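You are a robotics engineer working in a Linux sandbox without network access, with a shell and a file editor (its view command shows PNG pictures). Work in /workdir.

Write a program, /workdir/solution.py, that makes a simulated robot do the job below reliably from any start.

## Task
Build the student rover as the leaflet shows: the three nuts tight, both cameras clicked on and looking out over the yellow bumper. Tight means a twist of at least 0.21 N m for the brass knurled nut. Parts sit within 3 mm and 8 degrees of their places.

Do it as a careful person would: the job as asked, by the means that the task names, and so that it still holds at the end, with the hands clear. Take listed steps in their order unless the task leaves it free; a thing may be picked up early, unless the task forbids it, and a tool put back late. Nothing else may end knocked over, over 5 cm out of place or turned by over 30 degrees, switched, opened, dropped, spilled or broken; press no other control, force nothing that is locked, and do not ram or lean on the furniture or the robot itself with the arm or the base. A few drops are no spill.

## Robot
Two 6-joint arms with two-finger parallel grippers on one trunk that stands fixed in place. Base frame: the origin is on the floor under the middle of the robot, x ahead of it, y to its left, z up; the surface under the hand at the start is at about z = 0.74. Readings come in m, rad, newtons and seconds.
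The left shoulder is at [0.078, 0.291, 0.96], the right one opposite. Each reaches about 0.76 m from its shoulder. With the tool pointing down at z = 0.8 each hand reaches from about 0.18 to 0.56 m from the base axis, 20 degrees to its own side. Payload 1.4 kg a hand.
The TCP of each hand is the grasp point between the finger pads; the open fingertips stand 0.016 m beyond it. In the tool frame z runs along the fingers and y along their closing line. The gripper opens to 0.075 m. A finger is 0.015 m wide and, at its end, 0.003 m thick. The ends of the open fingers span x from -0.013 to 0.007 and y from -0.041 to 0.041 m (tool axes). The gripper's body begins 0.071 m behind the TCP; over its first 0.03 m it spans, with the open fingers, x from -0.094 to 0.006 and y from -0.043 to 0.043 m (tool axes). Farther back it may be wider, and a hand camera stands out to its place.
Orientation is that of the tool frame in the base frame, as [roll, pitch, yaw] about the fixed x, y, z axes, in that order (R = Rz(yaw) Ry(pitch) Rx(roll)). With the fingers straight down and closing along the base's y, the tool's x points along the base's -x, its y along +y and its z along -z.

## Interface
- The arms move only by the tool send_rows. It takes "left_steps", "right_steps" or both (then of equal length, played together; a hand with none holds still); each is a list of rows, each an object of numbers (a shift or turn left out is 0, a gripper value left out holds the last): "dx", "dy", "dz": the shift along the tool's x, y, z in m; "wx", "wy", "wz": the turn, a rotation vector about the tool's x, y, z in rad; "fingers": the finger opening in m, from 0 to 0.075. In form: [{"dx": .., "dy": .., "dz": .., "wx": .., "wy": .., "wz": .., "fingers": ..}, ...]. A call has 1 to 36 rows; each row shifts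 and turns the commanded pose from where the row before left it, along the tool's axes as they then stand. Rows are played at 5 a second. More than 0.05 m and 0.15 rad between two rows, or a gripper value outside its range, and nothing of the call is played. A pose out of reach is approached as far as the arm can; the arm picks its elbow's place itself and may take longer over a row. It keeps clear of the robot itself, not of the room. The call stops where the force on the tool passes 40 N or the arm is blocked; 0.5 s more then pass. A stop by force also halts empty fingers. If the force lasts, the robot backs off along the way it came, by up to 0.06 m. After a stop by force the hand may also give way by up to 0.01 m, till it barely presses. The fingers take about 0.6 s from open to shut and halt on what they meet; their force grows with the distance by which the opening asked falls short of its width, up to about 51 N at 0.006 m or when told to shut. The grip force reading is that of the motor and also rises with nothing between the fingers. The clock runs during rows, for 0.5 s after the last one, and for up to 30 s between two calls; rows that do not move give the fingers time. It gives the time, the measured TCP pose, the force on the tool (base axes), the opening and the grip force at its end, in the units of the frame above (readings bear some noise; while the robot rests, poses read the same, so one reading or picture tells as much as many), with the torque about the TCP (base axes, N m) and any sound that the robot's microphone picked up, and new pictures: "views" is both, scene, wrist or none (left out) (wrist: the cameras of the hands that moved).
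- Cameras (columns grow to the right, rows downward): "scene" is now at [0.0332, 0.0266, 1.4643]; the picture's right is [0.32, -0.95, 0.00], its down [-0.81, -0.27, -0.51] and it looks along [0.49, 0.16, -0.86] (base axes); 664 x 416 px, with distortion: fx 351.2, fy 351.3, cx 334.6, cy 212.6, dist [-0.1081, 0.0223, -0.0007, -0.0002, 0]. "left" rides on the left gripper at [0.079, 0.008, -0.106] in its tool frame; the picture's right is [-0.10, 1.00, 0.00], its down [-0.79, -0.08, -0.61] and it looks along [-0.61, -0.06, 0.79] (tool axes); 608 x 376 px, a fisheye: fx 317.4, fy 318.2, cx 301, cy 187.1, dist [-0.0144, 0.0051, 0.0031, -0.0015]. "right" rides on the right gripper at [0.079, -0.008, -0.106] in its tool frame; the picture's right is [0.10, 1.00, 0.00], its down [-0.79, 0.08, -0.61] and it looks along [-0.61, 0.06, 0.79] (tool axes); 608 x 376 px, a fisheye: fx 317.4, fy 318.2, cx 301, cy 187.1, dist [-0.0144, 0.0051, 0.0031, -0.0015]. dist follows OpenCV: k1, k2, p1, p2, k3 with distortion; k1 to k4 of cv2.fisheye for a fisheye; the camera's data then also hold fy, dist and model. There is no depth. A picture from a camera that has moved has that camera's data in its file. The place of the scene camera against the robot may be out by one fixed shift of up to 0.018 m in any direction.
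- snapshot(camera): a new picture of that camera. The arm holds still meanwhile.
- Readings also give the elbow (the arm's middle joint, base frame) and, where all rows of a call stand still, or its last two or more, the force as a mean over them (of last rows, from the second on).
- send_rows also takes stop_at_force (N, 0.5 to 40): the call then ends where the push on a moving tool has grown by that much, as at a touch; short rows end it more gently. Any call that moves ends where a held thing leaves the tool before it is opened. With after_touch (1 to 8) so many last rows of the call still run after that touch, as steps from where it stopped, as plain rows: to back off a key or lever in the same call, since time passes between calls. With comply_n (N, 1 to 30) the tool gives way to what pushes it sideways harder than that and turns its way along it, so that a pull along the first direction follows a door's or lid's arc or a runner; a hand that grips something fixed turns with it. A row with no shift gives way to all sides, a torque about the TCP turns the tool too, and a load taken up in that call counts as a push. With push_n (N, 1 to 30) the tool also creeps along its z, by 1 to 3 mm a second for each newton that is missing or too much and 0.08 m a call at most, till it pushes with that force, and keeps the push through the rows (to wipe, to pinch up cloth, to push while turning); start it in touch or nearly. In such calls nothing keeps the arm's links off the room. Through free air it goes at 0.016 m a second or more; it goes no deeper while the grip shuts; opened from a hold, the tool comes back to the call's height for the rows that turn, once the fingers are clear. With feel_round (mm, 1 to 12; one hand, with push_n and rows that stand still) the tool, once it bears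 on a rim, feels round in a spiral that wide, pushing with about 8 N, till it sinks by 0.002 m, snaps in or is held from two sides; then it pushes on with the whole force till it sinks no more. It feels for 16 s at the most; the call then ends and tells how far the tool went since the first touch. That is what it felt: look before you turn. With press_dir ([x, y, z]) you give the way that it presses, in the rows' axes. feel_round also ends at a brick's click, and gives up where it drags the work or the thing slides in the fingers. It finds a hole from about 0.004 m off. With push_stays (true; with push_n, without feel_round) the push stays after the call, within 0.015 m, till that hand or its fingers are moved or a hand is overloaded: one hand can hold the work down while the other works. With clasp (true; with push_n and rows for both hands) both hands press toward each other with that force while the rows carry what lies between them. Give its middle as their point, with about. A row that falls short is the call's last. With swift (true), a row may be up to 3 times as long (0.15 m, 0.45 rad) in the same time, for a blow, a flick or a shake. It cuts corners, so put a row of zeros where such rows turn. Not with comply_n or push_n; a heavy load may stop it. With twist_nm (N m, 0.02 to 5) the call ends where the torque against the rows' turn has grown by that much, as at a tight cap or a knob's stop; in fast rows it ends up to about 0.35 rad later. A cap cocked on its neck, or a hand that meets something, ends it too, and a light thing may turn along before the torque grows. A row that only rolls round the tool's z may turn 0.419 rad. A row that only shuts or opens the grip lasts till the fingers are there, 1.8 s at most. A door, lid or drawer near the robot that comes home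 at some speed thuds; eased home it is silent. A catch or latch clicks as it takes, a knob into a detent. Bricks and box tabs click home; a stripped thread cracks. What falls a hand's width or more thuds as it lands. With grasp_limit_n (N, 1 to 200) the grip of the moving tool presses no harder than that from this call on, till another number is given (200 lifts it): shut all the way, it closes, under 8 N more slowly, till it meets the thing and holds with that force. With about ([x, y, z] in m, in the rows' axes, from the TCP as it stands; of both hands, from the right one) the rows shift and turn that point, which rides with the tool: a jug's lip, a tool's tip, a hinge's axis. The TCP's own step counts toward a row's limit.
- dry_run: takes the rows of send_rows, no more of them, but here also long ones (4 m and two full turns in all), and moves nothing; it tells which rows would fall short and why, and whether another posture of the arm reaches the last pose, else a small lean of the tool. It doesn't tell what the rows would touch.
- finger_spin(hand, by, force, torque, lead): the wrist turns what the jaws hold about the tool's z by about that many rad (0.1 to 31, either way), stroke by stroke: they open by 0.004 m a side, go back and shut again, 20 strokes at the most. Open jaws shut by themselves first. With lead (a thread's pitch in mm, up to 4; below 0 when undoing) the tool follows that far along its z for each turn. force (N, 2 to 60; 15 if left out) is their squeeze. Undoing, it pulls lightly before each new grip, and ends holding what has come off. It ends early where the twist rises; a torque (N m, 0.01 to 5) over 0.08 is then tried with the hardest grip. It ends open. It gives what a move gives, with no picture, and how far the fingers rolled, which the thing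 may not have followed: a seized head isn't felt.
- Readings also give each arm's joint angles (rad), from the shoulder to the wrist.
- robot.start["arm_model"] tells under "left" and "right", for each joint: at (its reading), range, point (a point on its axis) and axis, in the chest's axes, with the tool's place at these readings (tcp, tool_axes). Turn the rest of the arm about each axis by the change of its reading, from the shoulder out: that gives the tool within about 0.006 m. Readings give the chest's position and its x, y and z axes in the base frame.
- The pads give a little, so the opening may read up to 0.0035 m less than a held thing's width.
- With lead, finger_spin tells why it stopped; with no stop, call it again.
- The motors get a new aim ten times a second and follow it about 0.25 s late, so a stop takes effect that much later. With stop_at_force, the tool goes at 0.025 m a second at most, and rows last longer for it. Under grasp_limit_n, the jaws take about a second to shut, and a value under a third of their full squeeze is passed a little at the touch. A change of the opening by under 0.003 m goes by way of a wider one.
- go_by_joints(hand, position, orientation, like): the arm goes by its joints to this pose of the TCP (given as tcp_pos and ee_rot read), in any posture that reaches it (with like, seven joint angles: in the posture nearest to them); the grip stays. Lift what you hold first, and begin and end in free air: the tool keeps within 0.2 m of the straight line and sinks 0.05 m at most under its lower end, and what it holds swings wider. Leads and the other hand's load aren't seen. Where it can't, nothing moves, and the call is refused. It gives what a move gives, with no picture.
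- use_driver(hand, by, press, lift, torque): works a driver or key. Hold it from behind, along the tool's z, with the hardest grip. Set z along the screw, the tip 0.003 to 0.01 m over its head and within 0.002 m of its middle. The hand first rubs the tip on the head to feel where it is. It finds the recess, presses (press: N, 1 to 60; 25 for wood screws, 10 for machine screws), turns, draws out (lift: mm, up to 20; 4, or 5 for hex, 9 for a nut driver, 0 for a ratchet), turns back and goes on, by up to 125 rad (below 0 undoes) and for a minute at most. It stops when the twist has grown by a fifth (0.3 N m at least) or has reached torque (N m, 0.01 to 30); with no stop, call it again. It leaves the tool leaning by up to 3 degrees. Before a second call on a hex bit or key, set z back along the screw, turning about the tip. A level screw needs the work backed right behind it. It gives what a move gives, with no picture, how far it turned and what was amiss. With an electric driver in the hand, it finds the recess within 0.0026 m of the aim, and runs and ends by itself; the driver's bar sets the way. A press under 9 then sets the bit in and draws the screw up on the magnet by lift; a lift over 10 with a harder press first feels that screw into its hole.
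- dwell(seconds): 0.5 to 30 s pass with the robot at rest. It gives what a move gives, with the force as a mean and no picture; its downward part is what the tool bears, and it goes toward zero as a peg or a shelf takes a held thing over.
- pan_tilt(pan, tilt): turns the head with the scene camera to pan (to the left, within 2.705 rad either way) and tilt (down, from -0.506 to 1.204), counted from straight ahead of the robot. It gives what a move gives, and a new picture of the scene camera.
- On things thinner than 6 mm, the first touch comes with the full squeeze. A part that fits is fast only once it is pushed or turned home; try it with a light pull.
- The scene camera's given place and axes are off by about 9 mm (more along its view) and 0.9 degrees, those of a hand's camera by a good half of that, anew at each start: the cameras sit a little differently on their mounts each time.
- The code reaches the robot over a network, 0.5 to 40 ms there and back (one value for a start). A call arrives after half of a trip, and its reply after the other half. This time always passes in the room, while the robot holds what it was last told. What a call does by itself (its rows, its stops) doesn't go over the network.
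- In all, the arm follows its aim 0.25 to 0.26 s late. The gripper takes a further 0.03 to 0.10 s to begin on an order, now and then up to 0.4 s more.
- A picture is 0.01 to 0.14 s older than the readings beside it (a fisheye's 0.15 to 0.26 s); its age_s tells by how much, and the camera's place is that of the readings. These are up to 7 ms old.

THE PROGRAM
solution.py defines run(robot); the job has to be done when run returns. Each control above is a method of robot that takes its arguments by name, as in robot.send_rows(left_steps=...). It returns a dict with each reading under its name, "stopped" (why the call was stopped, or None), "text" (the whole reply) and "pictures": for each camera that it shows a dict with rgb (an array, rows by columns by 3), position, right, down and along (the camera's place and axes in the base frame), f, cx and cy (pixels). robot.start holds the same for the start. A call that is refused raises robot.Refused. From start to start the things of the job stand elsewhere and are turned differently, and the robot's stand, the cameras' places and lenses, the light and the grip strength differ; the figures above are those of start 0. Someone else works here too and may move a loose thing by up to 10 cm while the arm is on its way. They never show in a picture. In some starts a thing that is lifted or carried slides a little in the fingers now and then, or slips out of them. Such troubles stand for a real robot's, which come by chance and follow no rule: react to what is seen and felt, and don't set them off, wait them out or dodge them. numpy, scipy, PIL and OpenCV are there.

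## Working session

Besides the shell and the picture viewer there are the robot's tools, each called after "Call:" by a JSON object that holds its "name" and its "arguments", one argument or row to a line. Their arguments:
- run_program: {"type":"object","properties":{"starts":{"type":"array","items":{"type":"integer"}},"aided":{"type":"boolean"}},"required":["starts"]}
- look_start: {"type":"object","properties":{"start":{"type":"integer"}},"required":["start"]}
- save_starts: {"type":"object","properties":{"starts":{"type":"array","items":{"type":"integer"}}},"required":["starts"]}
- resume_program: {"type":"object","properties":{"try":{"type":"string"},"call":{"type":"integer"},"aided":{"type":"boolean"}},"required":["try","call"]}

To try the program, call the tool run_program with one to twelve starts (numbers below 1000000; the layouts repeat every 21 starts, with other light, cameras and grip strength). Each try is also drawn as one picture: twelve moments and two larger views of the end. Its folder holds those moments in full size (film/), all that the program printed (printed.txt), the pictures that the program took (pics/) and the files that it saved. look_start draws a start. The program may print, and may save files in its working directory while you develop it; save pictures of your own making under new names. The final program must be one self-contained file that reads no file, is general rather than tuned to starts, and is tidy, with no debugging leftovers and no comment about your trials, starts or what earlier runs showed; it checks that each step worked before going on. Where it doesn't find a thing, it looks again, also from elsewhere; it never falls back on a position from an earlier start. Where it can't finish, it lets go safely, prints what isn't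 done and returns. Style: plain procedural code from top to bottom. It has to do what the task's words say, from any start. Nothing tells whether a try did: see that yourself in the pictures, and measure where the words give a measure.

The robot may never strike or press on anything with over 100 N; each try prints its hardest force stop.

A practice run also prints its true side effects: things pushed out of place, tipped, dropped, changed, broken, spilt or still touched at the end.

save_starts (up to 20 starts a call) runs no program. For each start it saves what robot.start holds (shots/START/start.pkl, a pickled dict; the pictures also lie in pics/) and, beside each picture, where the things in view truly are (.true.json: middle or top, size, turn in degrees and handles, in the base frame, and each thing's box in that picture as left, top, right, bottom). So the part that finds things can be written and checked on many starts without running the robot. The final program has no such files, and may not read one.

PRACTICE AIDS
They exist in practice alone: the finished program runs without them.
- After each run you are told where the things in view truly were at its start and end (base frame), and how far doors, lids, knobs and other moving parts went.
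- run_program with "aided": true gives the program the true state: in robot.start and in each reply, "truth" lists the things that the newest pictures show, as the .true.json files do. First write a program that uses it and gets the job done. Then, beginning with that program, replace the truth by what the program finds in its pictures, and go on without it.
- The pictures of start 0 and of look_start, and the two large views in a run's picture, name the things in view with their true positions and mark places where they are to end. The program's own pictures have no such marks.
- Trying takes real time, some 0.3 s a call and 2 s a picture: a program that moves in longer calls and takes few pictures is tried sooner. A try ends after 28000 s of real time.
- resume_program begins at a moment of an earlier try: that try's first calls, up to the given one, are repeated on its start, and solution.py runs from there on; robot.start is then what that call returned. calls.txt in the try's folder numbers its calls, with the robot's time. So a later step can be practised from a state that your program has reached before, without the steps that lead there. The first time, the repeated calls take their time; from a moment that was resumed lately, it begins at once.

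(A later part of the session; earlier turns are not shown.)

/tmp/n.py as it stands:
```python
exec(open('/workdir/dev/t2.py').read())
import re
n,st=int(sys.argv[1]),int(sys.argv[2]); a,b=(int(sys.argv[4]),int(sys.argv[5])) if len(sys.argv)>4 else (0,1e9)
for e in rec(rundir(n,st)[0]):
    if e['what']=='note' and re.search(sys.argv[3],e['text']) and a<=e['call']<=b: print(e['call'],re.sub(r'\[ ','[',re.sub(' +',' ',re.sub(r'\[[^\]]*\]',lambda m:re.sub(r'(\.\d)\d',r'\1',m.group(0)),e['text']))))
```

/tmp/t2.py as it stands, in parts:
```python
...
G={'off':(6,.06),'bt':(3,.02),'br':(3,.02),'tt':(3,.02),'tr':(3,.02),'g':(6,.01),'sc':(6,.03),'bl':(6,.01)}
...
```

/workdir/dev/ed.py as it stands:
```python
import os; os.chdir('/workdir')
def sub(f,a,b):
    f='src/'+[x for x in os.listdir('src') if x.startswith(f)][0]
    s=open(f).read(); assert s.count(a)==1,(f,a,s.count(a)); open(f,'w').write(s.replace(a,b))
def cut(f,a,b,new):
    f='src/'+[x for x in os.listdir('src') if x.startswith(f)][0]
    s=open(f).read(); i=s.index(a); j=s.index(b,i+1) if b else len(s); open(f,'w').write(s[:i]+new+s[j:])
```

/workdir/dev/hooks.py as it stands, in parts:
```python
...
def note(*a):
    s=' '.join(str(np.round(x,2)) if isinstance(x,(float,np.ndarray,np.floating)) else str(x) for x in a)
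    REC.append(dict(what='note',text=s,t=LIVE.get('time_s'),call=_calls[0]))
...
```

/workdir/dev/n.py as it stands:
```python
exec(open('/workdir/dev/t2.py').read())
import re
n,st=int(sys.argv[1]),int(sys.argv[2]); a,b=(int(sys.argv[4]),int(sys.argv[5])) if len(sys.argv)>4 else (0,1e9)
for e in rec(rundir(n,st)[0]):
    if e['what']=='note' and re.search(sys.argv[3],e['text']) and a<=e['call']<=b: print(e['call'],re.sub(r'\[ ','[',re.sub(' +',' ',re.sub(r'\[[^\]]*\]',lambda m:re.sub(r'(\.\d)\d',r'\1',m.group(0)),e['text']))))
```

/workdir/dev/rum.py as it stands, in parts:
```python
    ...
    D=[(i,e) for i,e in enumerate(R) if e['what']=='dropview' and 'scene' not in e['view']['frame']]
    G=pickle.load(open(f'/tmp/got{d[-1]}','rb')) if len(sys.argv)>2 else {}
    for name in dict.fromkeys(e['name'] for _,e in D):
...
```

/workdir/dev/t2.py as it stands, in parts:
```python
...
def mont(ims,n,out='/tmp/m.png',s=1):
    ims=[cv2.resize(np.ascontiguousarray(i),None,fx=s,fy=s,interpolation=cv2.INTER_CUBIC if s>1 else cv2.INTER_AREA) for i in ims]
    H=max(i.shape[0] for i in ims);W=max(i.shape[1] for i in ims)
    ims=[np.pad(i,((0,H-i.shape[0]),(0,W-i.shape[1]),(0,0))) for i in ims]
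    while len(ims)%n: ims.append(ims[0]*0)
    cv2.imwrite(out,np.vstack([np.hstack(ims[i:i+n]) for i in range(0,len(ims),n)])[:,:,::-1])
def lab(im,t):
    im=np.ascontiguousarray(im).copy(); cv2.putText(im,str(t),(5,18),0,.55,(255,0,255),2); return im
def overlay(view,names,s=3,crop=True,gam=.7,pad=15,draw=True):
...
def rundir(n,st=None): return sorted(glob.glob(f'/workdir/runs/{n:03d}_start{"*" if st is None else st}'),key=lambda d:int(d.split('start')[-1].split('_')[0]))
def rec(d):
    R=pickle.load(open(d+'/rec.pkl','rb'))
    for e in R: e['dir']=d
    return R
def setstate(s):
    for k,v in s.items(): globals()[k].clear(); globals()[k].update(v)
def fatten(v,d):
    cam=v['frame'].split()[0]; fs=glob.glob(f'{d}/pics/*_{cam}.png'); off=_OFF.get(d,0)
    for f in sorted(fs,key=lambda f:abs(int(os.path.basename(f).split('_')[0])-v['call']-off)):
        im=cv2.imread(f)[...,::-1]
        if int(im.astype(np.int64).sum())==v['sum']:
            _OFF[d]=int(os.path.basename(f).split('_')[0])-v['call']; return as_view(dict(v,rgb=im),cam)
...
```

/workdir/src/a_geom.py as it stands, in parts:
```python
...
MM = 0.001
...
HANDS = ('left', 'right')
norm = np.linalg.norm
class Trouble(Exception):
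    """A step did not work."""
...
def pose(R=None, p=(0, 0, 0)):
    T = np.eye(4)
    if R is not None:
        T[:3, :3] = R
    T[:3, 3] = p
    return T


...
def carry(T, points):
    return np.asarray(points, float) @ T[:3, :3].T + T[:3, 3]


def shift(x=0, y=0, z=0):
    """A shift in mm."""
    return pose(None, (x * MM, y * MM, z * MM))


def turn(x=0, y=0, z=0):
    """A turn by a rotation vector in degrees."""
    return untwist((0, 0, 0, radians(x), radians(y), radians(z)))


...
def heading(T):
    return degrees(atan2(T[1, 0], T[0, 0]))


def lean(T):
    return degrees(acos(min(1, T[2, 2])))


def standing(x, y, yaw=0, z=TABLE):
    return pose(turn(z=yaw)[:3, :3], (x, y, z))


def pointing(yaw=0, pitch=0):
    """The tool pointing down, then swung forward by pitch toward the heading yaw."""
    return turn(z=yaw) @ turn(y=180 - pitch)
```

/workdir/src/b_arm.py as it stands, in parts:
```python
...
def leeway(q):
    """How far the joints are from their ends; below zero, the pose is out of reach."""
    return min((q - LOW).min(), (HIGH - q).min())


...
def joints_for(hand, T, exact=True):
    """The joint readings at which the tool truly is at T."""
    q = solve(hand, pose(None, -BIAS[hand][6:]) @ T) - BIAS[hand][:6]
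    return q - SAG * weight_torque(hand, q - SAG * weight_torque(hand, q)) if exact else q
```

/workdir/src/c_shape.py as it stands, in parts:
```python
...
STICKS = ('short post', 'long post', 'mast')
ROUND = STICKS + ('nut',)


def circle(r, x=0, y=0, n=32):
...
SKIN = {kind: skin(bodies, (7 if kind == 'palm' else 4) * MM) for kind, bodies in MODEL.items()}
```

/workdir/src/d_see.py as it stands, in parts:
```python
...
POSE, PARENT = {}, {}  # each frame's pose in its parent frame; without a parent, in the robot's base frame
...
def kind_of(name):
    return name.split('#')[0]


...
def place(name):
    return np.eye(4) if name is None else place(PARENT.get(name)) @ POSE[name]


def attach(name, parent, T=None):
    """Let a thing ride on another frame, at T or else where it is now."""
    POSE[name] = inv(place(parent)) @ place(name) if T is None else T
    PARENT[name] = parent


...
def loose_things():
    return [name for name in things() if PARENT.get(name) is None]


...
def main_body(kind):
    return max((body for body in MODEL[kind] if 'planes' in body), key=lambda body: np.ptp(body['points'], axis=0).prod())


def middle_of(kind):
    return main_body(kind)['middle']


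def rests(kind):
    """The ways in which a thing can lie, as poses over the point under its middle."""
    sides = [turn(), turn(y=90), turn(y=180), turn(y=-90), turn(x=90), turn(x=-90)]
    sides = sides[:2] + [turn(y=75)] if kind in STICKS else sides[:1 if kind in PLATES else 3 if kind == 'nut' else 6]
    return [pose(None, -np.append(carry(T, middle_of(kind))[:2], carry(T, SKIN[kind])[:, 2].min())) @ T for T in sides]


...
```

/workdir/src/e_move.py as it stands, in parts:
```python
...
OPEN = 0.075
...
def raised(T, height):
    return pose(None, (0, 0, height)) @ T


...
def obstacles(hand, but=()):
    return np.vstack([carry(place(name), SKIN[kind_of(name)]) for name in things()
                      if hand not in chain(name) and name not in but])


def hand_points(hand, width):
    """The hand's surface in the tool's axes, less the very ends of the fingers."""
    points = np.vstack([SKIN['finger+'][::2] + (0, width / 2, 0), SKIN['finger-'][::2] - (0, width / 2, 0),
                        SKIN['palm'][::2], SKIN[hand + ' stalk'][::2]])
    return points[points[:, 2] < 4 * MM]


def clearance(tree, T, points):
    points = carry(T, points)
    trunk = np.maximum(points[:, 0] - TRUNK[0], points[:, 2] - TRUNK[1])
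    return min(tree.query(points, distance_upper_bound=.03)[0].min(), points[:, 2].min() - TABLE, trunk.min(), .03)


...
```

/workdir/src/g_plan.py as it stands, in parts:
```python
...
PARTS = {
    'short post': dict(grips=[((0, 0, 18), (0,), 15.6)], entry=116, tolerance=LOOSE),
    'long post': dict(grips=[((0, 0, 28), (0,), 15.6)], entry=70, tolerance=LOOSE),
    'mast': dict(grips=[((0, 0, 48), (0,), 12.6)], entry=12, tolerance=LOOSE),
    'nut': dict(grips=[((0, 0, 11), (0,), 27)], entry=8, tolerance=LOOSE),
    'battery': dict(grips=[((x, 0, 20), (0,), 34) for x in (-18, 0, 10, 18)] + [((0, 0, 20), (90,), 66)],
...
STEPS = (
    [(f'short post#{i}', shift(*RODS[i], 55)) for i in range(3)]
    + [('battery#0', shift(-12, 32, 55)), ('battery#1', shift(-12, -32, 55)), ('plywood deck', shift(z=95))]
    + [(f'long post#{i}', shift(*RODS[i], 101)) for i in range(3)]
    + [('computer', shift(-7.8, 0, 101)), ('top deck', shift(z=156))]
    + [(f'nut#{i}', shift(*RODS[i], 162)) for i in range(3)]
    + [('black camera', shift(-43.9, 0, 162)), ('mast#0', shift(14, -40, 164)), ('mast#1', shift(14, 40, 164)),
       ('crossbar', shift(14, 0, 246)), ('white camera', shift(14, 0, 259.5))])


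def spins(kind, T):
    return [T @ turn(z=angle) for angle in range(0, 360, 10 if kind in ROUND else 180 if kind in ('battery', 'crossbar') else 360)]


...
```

```bash
cd /workdir; cp -r src old/src020; cat > /tmp/e1.py <<'E'
exec(open('/workdir/dev/ed.py').read())
cut('g','def spins(kind, T):',None,'''SLIDE = 38  # mm that a short post slides down by itself, since its rod would meet the palm


def spins(kind, T):
    """The poses in which a part looks the same as at T."""
    poses = [T @ turn(z=angle) for angle in range(0, 360, 10 if kind in ROUND else 180 if kind in EITHER_WAY else 360)]
    if kind in STICKS and lean(T) > 20:
        poses += [spun @ pose(None, 2 * middle_of(kind)) @ turn(y=180) for spun in poses]
    return poses


def grips(kind):
    """Each way to hold an upright part: how awkward it is, the tool's pose in the part's frame, and the width."""
    return [(hypot(*point[:2]) / 40 + (width > 60) + 2 * (width < 10),
             shift(*point) @ pointing(yaw, pitch) @ shift(z=-10), width * MM)
            for point, headings, width in PARTS[kind]['grips'] for yaw in headings for pitch in range(-40, 61, 5)]


def tip_grips(kind):
    """More ways to hold a part that has fallen over: with the fingertips, from any side."""
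    ways = []
    for side in [turn(), turn(x=90)] + [turn(z=180), turn(x=-90), turn(z=90), turn(z=-90)] * (kind not in ROUND):
        width = np.ptp(main_body(kind)['points'] @ side[:3, 1])
        pitches = [0] if kind in ROUND and side[2, 2] < .5 else range(0, 360, 5)
        ways += [(.5, pose(None, middle_of(kind)) @ side @ pointing(0, pitch) @ shift(z=-13), width)
                 for pitch in pitches if width < .06]
    return ways


def easiest(hand, tools, rise, tree, points):
    """The cost and the index of that tool pose which the arm holds with most ease and room, and can rise from."""
    costs, best = [], (np.inf, 0)
    for index, T in enumerate(tools):
        low = joints_for(hand, T, False)
        if leeway(low) > .08:
            margin = min(min(leeway(q), q[2] - .5) for q in (low, joints_for(hand, raised(T, rise), False)))
            slant = .5 * ((180 - lean(T)) / 45) ** 2 + (T[2, 1] / .15) ** 2
            if margin > .08:
                costs.append((3 * max(0, .35 - margin) + .5 * abs(low[4]) + .2 * abs(low[5]) + slant, index))
    for cost, index in sorted(costs):
        if cost < best[0]:
            free = clearance(tree, tools[index], points)
            if free > .0035:
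                best = min(best, (cost + (.008 / free) ** 2, index), key=lambda one: one[0])
    return best


def surroundings(hand, name, goal):
    """What the hand must keep clear of as it puts the part at goal."""
    points = obstacles(hand, [name])
    return cKDTree(points[norm(points[:, :2] - goal[:2, 3], axis=1) > .006] if kind_of(name) in ROUND else points)


def sweep(goal, grip, tree, sense):
    """By how many degrees the left hand can swing round a nut at goal, to the left (sense 1) or right (-1)."""
    points = hand_points('left', .042)[::2]
    for angle in range(10, 200, 10):
        T = goal @ turn(z=sense * angle) @ grip
        q = joints_for('left', T, False)
        if min(leeway(q), q[2] - .5) < .12 or clearance(tree, T, points) < .002:
            break
    return angle - 10


def way_to_fit(kind, goal, spare, grip, width, tree):
    """The cost of fitting a part with this grip from spare mm over its entry, and the part's pose on its seat."""
    goals, low = spins(kind, goal), SLIDE * (kind == 'short post')
    cost, index = easiest('left', [raised(T, low * MM) @ grip for T in goals], (PARTS[kind]['entry'] + spare - low) * MM,
                          tree, hand_points('left', width + .005))
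    if kind == 'nut' and cost < np.inf:
        cost += (120 / (1 + sum(sweep(goals[index], grip, tree, sense) for sense in (1, -1)))) ** 2
    return cost, goals[index]


def ways_to_take(hand, kind, T, holds, tree):
    """For each hold, the cost of taking a part that lies at T, and the part's pose as turned for it."""
    poses, ways = np.array(spins(kind, T)), []
    floor, room = carry(T, SKIN[kind])[:, 2].min() - .5 * MM, .012 if lean(T) > 20 else .024
    for _, grip, width in holds:
        tools, gape = poses @ grip, min(OPEN, width + room)
        tips = tools[:, 2, 3] + .016 * tools[:, 2, 2] - .0063 * np.abs(tools[:, 2, 0])
        sound = np.flatnonzero((tips > floor) & (tools[:, 2, 2] < -.2) & (np.abs(tools[:, 2, 1]) < .5))
        cost, index = easiest(hand, tools[sound], .045, tree, hand_points(hand, gape)) if len(sound) else (np.inf, 0)
        ways.append((cost, poses[sound[index]] if len(sound) else T))
    return ways


def free_places(name, sides):
    """Poses in which a part can be laid on the table, clear of all else: on each side, and turned every way."""
    kind, places = kind_of(name), []
    tree = cKDTree(np.vstack([carry(POSE[other], SKIN[kind_of(other)])[:, :2] for other in loose_things() if other != name]))
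    spots = np.mgrid[.31:.5:.02, -.12:.52:.02].reshape(2, -1).T
    for handy, side, yaw in itertools.product(((.34, .12), (.34, .02), (.4, .3)), sides, range(0, 360, 30)):
        for spot in spots[np.argsort(norm(spots - handy, axis=1) - 1.5 * tree.query(spots)[0].clip(max=.08))]:
            T = standing(*spot, yaw) @ side
            if tree.query(carry(T, SKIN[kind][::5])[:, :2])[0].min() > .022:
                places += [T] * (yaw == 0 or kind not in ROUND or abs(side[2, 2]) < .5)
                break
    return places


def steady_sides(kind):
    return rests(kind)[1:2] if kind == 'mast' else rests(kind)[:2] if kind in STICKS else rests(kind)


def next_move(name, seat):
    """The first move of the easiest way to get a part to its seat, regripping it on the table where that helps.

    Returns the hand, the grip, the width, the part's pose as turned for the grip, and where to lay it, if anywhere.
    """
    kind, start, goal = kind_of(name), place(name), place('base') @ seat
    fallen, near_goal = lean(start) > 20, surroundings('left', name, goal)
    holds = grips(kind) + (tip_grips(kind) if fallen else [])
    trees = [cKDTree(obstacles(hand, [name])) for hand in HANDS]
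    awkward, fitting = np.array([hold[0] for hold in holds]), np.full((2, len(holds)), np.inf)
    for i, (_, grip, width) in enumerate(holds if kind in STICKS else grips(kind)):
        fitting[0, i] = way_to_fit(kind, goal, 12, grip, width, near_goal)[0]

    def options(places):
        ways = [[ways_to_take(hand, kind, T, holds, tree) for hand, tree in zip(HANDS, trees)] for T in places]
        return ways, np.array([[[cost for cost, _ in row] for row in rows] for rows in ways])

    ways, costs = options([start])  # by place, hand and hold
    onward, laying = fitting, None
    if (costs + awkward + fitting).min() > (awkward + fitting).min() + 3:
        ways, costs = options([start] + free_places(name, steady_sides(kind)[:6 if fallen else 1]))
        for _ in range(4):
            laying = 1 + costs + (costs + awkward + onward).min((1, 2), keepdims=True)
            laying[0] = np.inf
            onward = np.minimum(fitting, laying.min(0))
    total = costs[0] + awkward + onward
    if total.min() == np.inf:
        raise Trouble(f'no grip takes the {kind} to its place')
    h, i = np.unravel_index(total.argmin(), total.shape)
    spot = ways[laying[:, h, i].argmin()][h][i][1] if onward[h, i] < fitting[h, i] else None
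    note('PLAN', name, total.min(), HANDS[h], round(holds[i][2] * 1e3), 'l%.0f' % lean(start), *[
        'p%.0f y%.0f' % (degrees(asin(-(T @ holds[i][1])[2, 0])), heading(T @ holds[i][1] @ turn(z=90)) - 90) for T in (ways[0][h][i][1], spot) if T is not None],
        'rel%.0f' % (180 - lean(holds[i][1])) if spot is None else 'to l%.0f %.2f %.2f' % (lean(spot), *spot[:2, 3]))
    return HANDS[h], *holds[i][1:], ways[0][h][i][1], spot
''')
sub('g',"259.5))])\n\n\nSLIDE","259.5))])\nSLIDE")
sub('a',"acos(min(1, T[2, 2]))","acos(max(-1, min(1, T[2, 2])))")
sub('c',"ROUND = STICKS + ('nut',)\n","ROUND = STICKS + ('nut',)\nEITHER_WAY = ('battery', 'crossbar')\n")
E
python3 /tmp/e1.py; cat dev/p.py; cat dev/par.sh dev/cat.py dev/st.py; ls /tmp/got*
```

```text
# planner feasibility of the puts over base poses
exec(open('/workdir/dev/t2.py').read())
B=[]
for s in range(21):
    t=json.load(open(glob.glob(f'shots/{s}/pics/*scene*.true.json')[0])); t=t if isinstance(t,list) else t['things']
    B+=[(s,T) for k,T in truth_poses(t) if k=='base']
B.sort(key=lambda b:-norm(b[1][:2,3]-(.06,.3))); B=B[:4]+B[-1:]+[('x',standing(.54,.18,20)),('x',standing(.54,.18,-20)),('x',standing(.55,.3,0))]
for s,T in B:
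    POSE.clear();PARENT.clear();POSE['base']=T; o=f'{s} {T[:2,3]} {heading(T):.0f}:'
    for name,seat in STEPS:
        w=ways_to_put('left',name,T@seat,PARTS[kind_of(name)]['entry']*MM+.012)[0]; attach(name,'base',seat)
        if name not in('short post#1','short post#2','long post#1','long post#2','nut#1'): o+=f' {name[:3]} {w[0]:.1f}/{degrees(asin(-w[1][2,0])):.0f}/{w[2]*1e3:.0f}'
    print(o)
#!/bin/bash
cd /workdir; f=$1; shift; (OMP_NUM_THREADS=1 python3 $f 0 "$@" > /tmp/r0 2>&1 & OMP_NUM_THREADS=1 python3 $f 1 "$@" > /tmp/r1 2>&1; wait); paste /tmp/r0 /tmp/r1
import cv2,numpy as np
a=[cv2.imread(f'/tmp/m{i}.png') for i in (0,1)]; W=max(x.shape[1] for x in a)
cv2.imwrite('/tmp/m.png',np.vstack([np.pad(x,((0,0),(0,W-x.shape[1]),(0,0))) for x in a]))
# st.py run start tag : embed a checkpoint in solution.py
import sys,glob,pickle,base64,zlib
d=sorted(glob.glob(f'/workdir/runs/{int(sys.argv[1]):03d}_start{sys.argv[2]}*'),key=len)[0]
e=[e for e in pickle.load(open(d+'/rec.pkl','rb')) if e['what']=='check' and e['tag']==sys.argv[3]][-1]
open('/workdir/solution.py','a').write(f"\nimport base64,zlib\nSTATE=pickle.loads(zlib.decompress(base64.b64decode({base64.b64encode(zlib.compress(pickle.dumps(e['state'])))!r})))\n_calls[0]={e['call']}\n")
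print(d,'call',e['call'])
/tmp/got0
/tmp/got1
/tmp/got2
/tmp/got3
/tmp/got4
/tmp/got5
/tmp/got6
/tmp/got7
/tmp/got8
/tmp/got9
```

```bash
cd /workdir; cat > dev/plan.py <<'E'
# offline: planner on the recognised drop outcomes of run 020
import sys; sys.argv[0]='n.py'
exec(open('/workdir/dev/t2.py').read())
out=[]
def note(*a): out.append(' '.join(str(round(x,1)) if isinstance(x,float) else str(x) for x in a[2:]))
for d in rundir(20)[int(sys.argv[1])::2]:
    R=rec(d); G=pickle.load(open(f'/tmp/got{d[-1]}','rb'))
    for name,T in G.items():
        if 'look' in name or (lean(T)<20 and len(sys.argv)==2): continue
        if len(sys.argv)>2 and not any(k in name for k in sys.argv[2].split(',')): continue
        setstate([e for e in R if e['what']=='check'][0]['state']); out.clear()
        for n,seat in STEPS:
            if n==name: break
            attach(n,'base',seat)
        attach(name,None,T); t0=time.time()
        try:
            for k in range(6):
                h,g,w,s,spot=next_move(name,seat)
                if spot is None: break
                POSE[name]=spot
        except Trouble as t: out.append('NONE l%.0f'%lean(T))
        print(d[-1],name[:8],'%.2f %.2f %.0f'%(*T[:2,3],carry(T,middle_of(kind_of(name)))[2]*1e3-740),' | '.join(out).replace('left','L').replace('right','R'),'%.0fs'%(time.time()-t0),flush=True)
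E
sed -i 's/paste/cat/' dev/par.sh; timeout 550 dev/par.sh dev/plan.py
```

```text
Traceback (most recent call last):
  File "/workdir/dev/plan.py", line 18, in <module>
    h,g,w,s,spot=next_move(name,seat)
                 ~~~~~~~~~^^^^^^^^^^^
  File "/workdir/src/g_plan.py", line 157, in next_move
    ways, costs = options([start] + free_places(name, steady_sides(kind)[:6 if fallen else 1]))
                                    ~~~~~~~~~~~^^^^^^^^^^^^^^^^^^^^^^^^^^^^^^^^^^^^^^^^^^^^^^^
  File "/workdir/src/g_plan.py", line 128, in free_places
    places += [T] * (yaw == 0 or kind not in ROUND or abs(side[2, 2]) < .5)
              ~~~~^~~~~~~~~~~~~~~~~~~~~~~~~~~~~~~~~~~~~~~~~~~~~~~~~~~~~~~~~
TypeError: can't multiply sequence by non-int of type 'numpy.bool'
Traceback (most recent call last):
  File "/workdir/dev/plan.py", line 18, in <module>
    h,g,w,s,spot=next_move(name,seat)
                 ~~~~~~~~~^^^^^^^^^^^
  File "/workdir/src/g_plan.py", line 157, in next_move
    ways, costs = options([start] + free_places(name, steady_sides(kind)[:6 if fallen else 1]))
                                    ~~~~~~~~~~~^^^^^^^^^^^^^^^^^^^^^^^^^^^^^^^^^^^^^^^^^^^^^^^
  File "/workdir/src/g_plan.py", line 128, in free_places
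    places += [T] * (yaw == 0 or kind not in ROUND or abs(side[2, 2]) < .5)
              ~~~~^~~~~~~~~~~~~~~~~~~~~~~~~~~~~~~~~~~~~~~~~~~~~~~~~~~~~~~~~
TypeError: can't multiply sequence by non-int of type 'numpy.bool'
```

```bash
cd /workdir; cat > /tmp/e1.py <<'E'
exec(open('/workdir/dev/ed.py').read())
cut('g','def free_places(','def next_move','''def free_places(name, any_side):
    """Poses in which a part can be laid on the table clear of all else, turned every way."""
    kind, places = kind_of(name), []
    sides = rests(kind)[kind == 'mast':(2 if kind in STICKS else 6) if any_side else 1]
    tree = cKDTree(np.vstack([carry(POSE[other], SKIN[kind_of(other)])[:, :2] for other in loose_things() if other != name]))
    spots = np.mgrid[.31:.5:.02, -.12:.52:.02].reshape(2, -1).T
    room = tree.query(spots)[0].clip(max=.08)
    for handy, side in itertools.product(((.34, .12), (.34, .02), (.4, .3)), sides):
        for yaw in [0] if kind in ROUND and abs(side[2, 2]) > .5 else range(0, 360, 30):
            poses = (standing(*spot, yaw) @ side for spot in spots[np.argsort(norm(spots - handy, axis=1) - 1.5 * room)])
            free = (T for T in poses if tree.query(carry(T, SKIN[kind][::5])[:, :2])[0].min() > .022)
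            places += itertools.islice(free, 1)
    return places


''')
sub('g',"steady_sides(kind)[:6 if fallen else 1]","fallen")
sub('d',"""    return [pose(None, -np.append(carry(T, middle_of(kind))[:2], carry(T, SKIN[kind])[:, 2].min())) @ T for T in sides]""",
"""    body = main_body(kind)['points'] if kind in STICKS else SKIN[kind]
    return [pose(None, -np.append(carry(T, middle_of(kind))[:2], carry(T, body)[:, 2].min())) @ T for T in sides]""")
E
python3 /tmp/e1.py; timeout 570 dev/par.sh dev/plan.py || cat /tmp/r0 /tmp/r1
```

```text
0 mast#0 0.49 -0.07 -1 5.9 R 13 l82 p2 y84 p10 y60 to l90 0.37 0.10 | 2.9 L 13 l90 p-15 y-120 rel75 17s
0 short po 0.50 -0.00 8 NONE l80 30s
2 mast#0 0.51 -0.10 20 3.8 L 13 l90 p45 y-60 rel45 11s
4 nut#0 0.51 0.08 5 NONE l178 21s
4 long pos 0.49 -0.01 22 3.4 L 16 l91 p34 y20 rel55 26s
4 mast#0 0.67 -0.22 -4 NONE l85 13s
6 short po 0.50 0.03 8 7.3 L 16 l89 p9 y6 p10 y-30 to l90 0.37 0.11 | 3.0 L 16 l90 p40 y-30 rel50 38s
6 long pos 0.53 0.01 22 2.7 L 16 l92 p48 y-26 rel40 1s
8 crossbar 0.31 0.28 11 7.1 L 14 l88 p0 y-109 p0 y-60 to l90 0.36 0.02 | 4.8 L 8 l90 p-30 y-150 rel60 61s
8 black ca 0.29 -0.02 13 7.7 L 26 l91 p45 y-124 p-45 y90 to l90 0.40 0.34 | 3.5 L 24 l90 p55 y0 rel35 23s
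8 nut#0 0.34 -0.06 6 14.4 R 27 l179 p49 y-240 p-40 y-60 to l90 0.38 0.05 | 6.0 L 12 l90 p20 y30 p0 y0 to l90 0.39 0.33 | 3.6 L 27 l90 p-35 y90 rel55 39s
8 long pos 0.57 0.11 8 NONE l89 22s
8 short po 0.44 0.02 20 4.1 R 16 l180 p35 y90 p35 y50 to l0 0.35 0.04 | 0.3 L 16 l0 p10 y-40 rel10 40s
1 long pos 0.66 0.07 7 3.5 L 16 l88 p43 y-4 rel45 23s
1 short po 0.43 0.12 8 5.3 L 40 l91 p-0 y-128 p0 y30 to l90 0.36 0.12 | 2.6 L 16 l90 p-20 y-60 rel70 32s
3 mast#0 0.58 -0.05 19 NONE l89 13s
3 short po 0.55 0.04 34 0.9 L 16 l179 p21 y-41 rel20 3s
5 white ca 0.33 0.11 13 4.7 L 24 l91 p1 y-93 p0 y30 to l90 0.36 0.32 | 2.7 L 44 l90 p-30 y-240 rel60 36s
5 nut#1 0.32 0.02 6 NONE l180 22s
5 crossbar 0.36 0.14 15 10.3 L 20 l163 p35 y-57 p-45 y-120 to l90 0.35 0.33 | 2.7 L 20 l90 p-30 y60 rel60 58s
5 short po 0.48 0.01 8 6.0 R 40 l90 p17 y26 p20 y60 to l90 0.39 0.09 | 2.8 L 16 l90 p35 y-30 rel55 36s
7 mast#0 0.59 -0.08 22 3.7 L 13 l90 p35 y-49 rel55 13s
7 short po 0.52 0.08 8 6.6 L 40 l89 p21 y52 p10 y0 to l90 0.45 0.38 | 3.0 L 16 l90 p-25 y90 rel65 31s
9 long pos 0.57 -0.07 21 6.4 R 55 l89 p30 y72 p20 y60 to l90 0.39 0.09 | 2.6 L 16 l90 p-15 y-30 rel75 25s
```

```bash
cd /workdir; cat > /tmp/why.py <<'E'
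exec(open('/workdir/dev/t2.py').read())
ims=[]
for st,key in ((0,'short'),(4,'mast'),(8,'long'),(3,'mast')):
    d=rundir(20,st)[0]; R=rec(d); G=pickle.load(open(f'/tmp/got{st}','rb')); name=[n for n in G if key in n][0]; kind=kind_of(name)
    e=[e for e in R if e['what']=='dropview' and e['name']==name][-1]; setstate(e['state']); attach(name,None,G[name]); v=fatten(e['view'],d)
    ims.append(lab(overlay(v,[name],2.2,carry(POSE[name],middle_of(kind)),pad=60),st))
    setstate([e for e in R if e['what']=='check'][0]['state'])
    for n,seat in STEPS:
        if n==name: break
        attach(n,'base',seat)
    attach(name,None,G[name]); T=G[name]
    floor=carry(T, SKIN[kind])[:, 2].min()
    for hand in HANDS:
        tree=cKDTree(obstacles(hand,[name])); best=[]
        for _,g,w in tip_grips(kind):
            for P in spins(kind,T):
                t=P@g
                if t[2,2]<-.2 and abs(t[2,1])<.5:
                    q=joints_for(hand,t,False)
                    if leeway(q)>.08: best.append((clearance(tree,t,hand_points(hand,w+.012))*1e3,w*1e3,180-lean(t),t[2,1],q[2],(t[2,3]+.016*t[2,2]-.0063*abs(t[2,0])-floor)*1e3))
        print(st,name,hand,len(best),np.array(sorted(best)[-1:]),floor)
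mont(ims,4)
E
python3 /tmp/why.py
```

```text
0 short post#2 left 398 [[ 1.73 40.   21.88  0.17  0.99  6.19]] 0.737130018530247
0 short post#2 right 161 [[ 1.91 15.8  26.61 -0.17  1.2   5.75]] 0.737130018530247
4 mast#0 left 0 [] 0.7264034429939362
4 mast#0 right 148 [[ 2.33 12.94 20.16 -0.01  0.81  4.28]] 0.7264034429939362
8 long post#0 left 180 [[ 1.64 15.9  24.42  0.34  0.8   4.03]] 0.7402311449522567
8 long post#0 right 71 [[ 1.53 15.9  45.05 -0.18  0.9   1.76]] 0.7402311449522567
3 mast#0 left 58 [[ 2.25 12.94 35.81 -0.5   0.64  2.3 ]] 0.7527550574841434
3 mast#0 right 158 [[ 3.08 12.94 24.5   0.    1.11  1.31]] 0.7527550574841434
```

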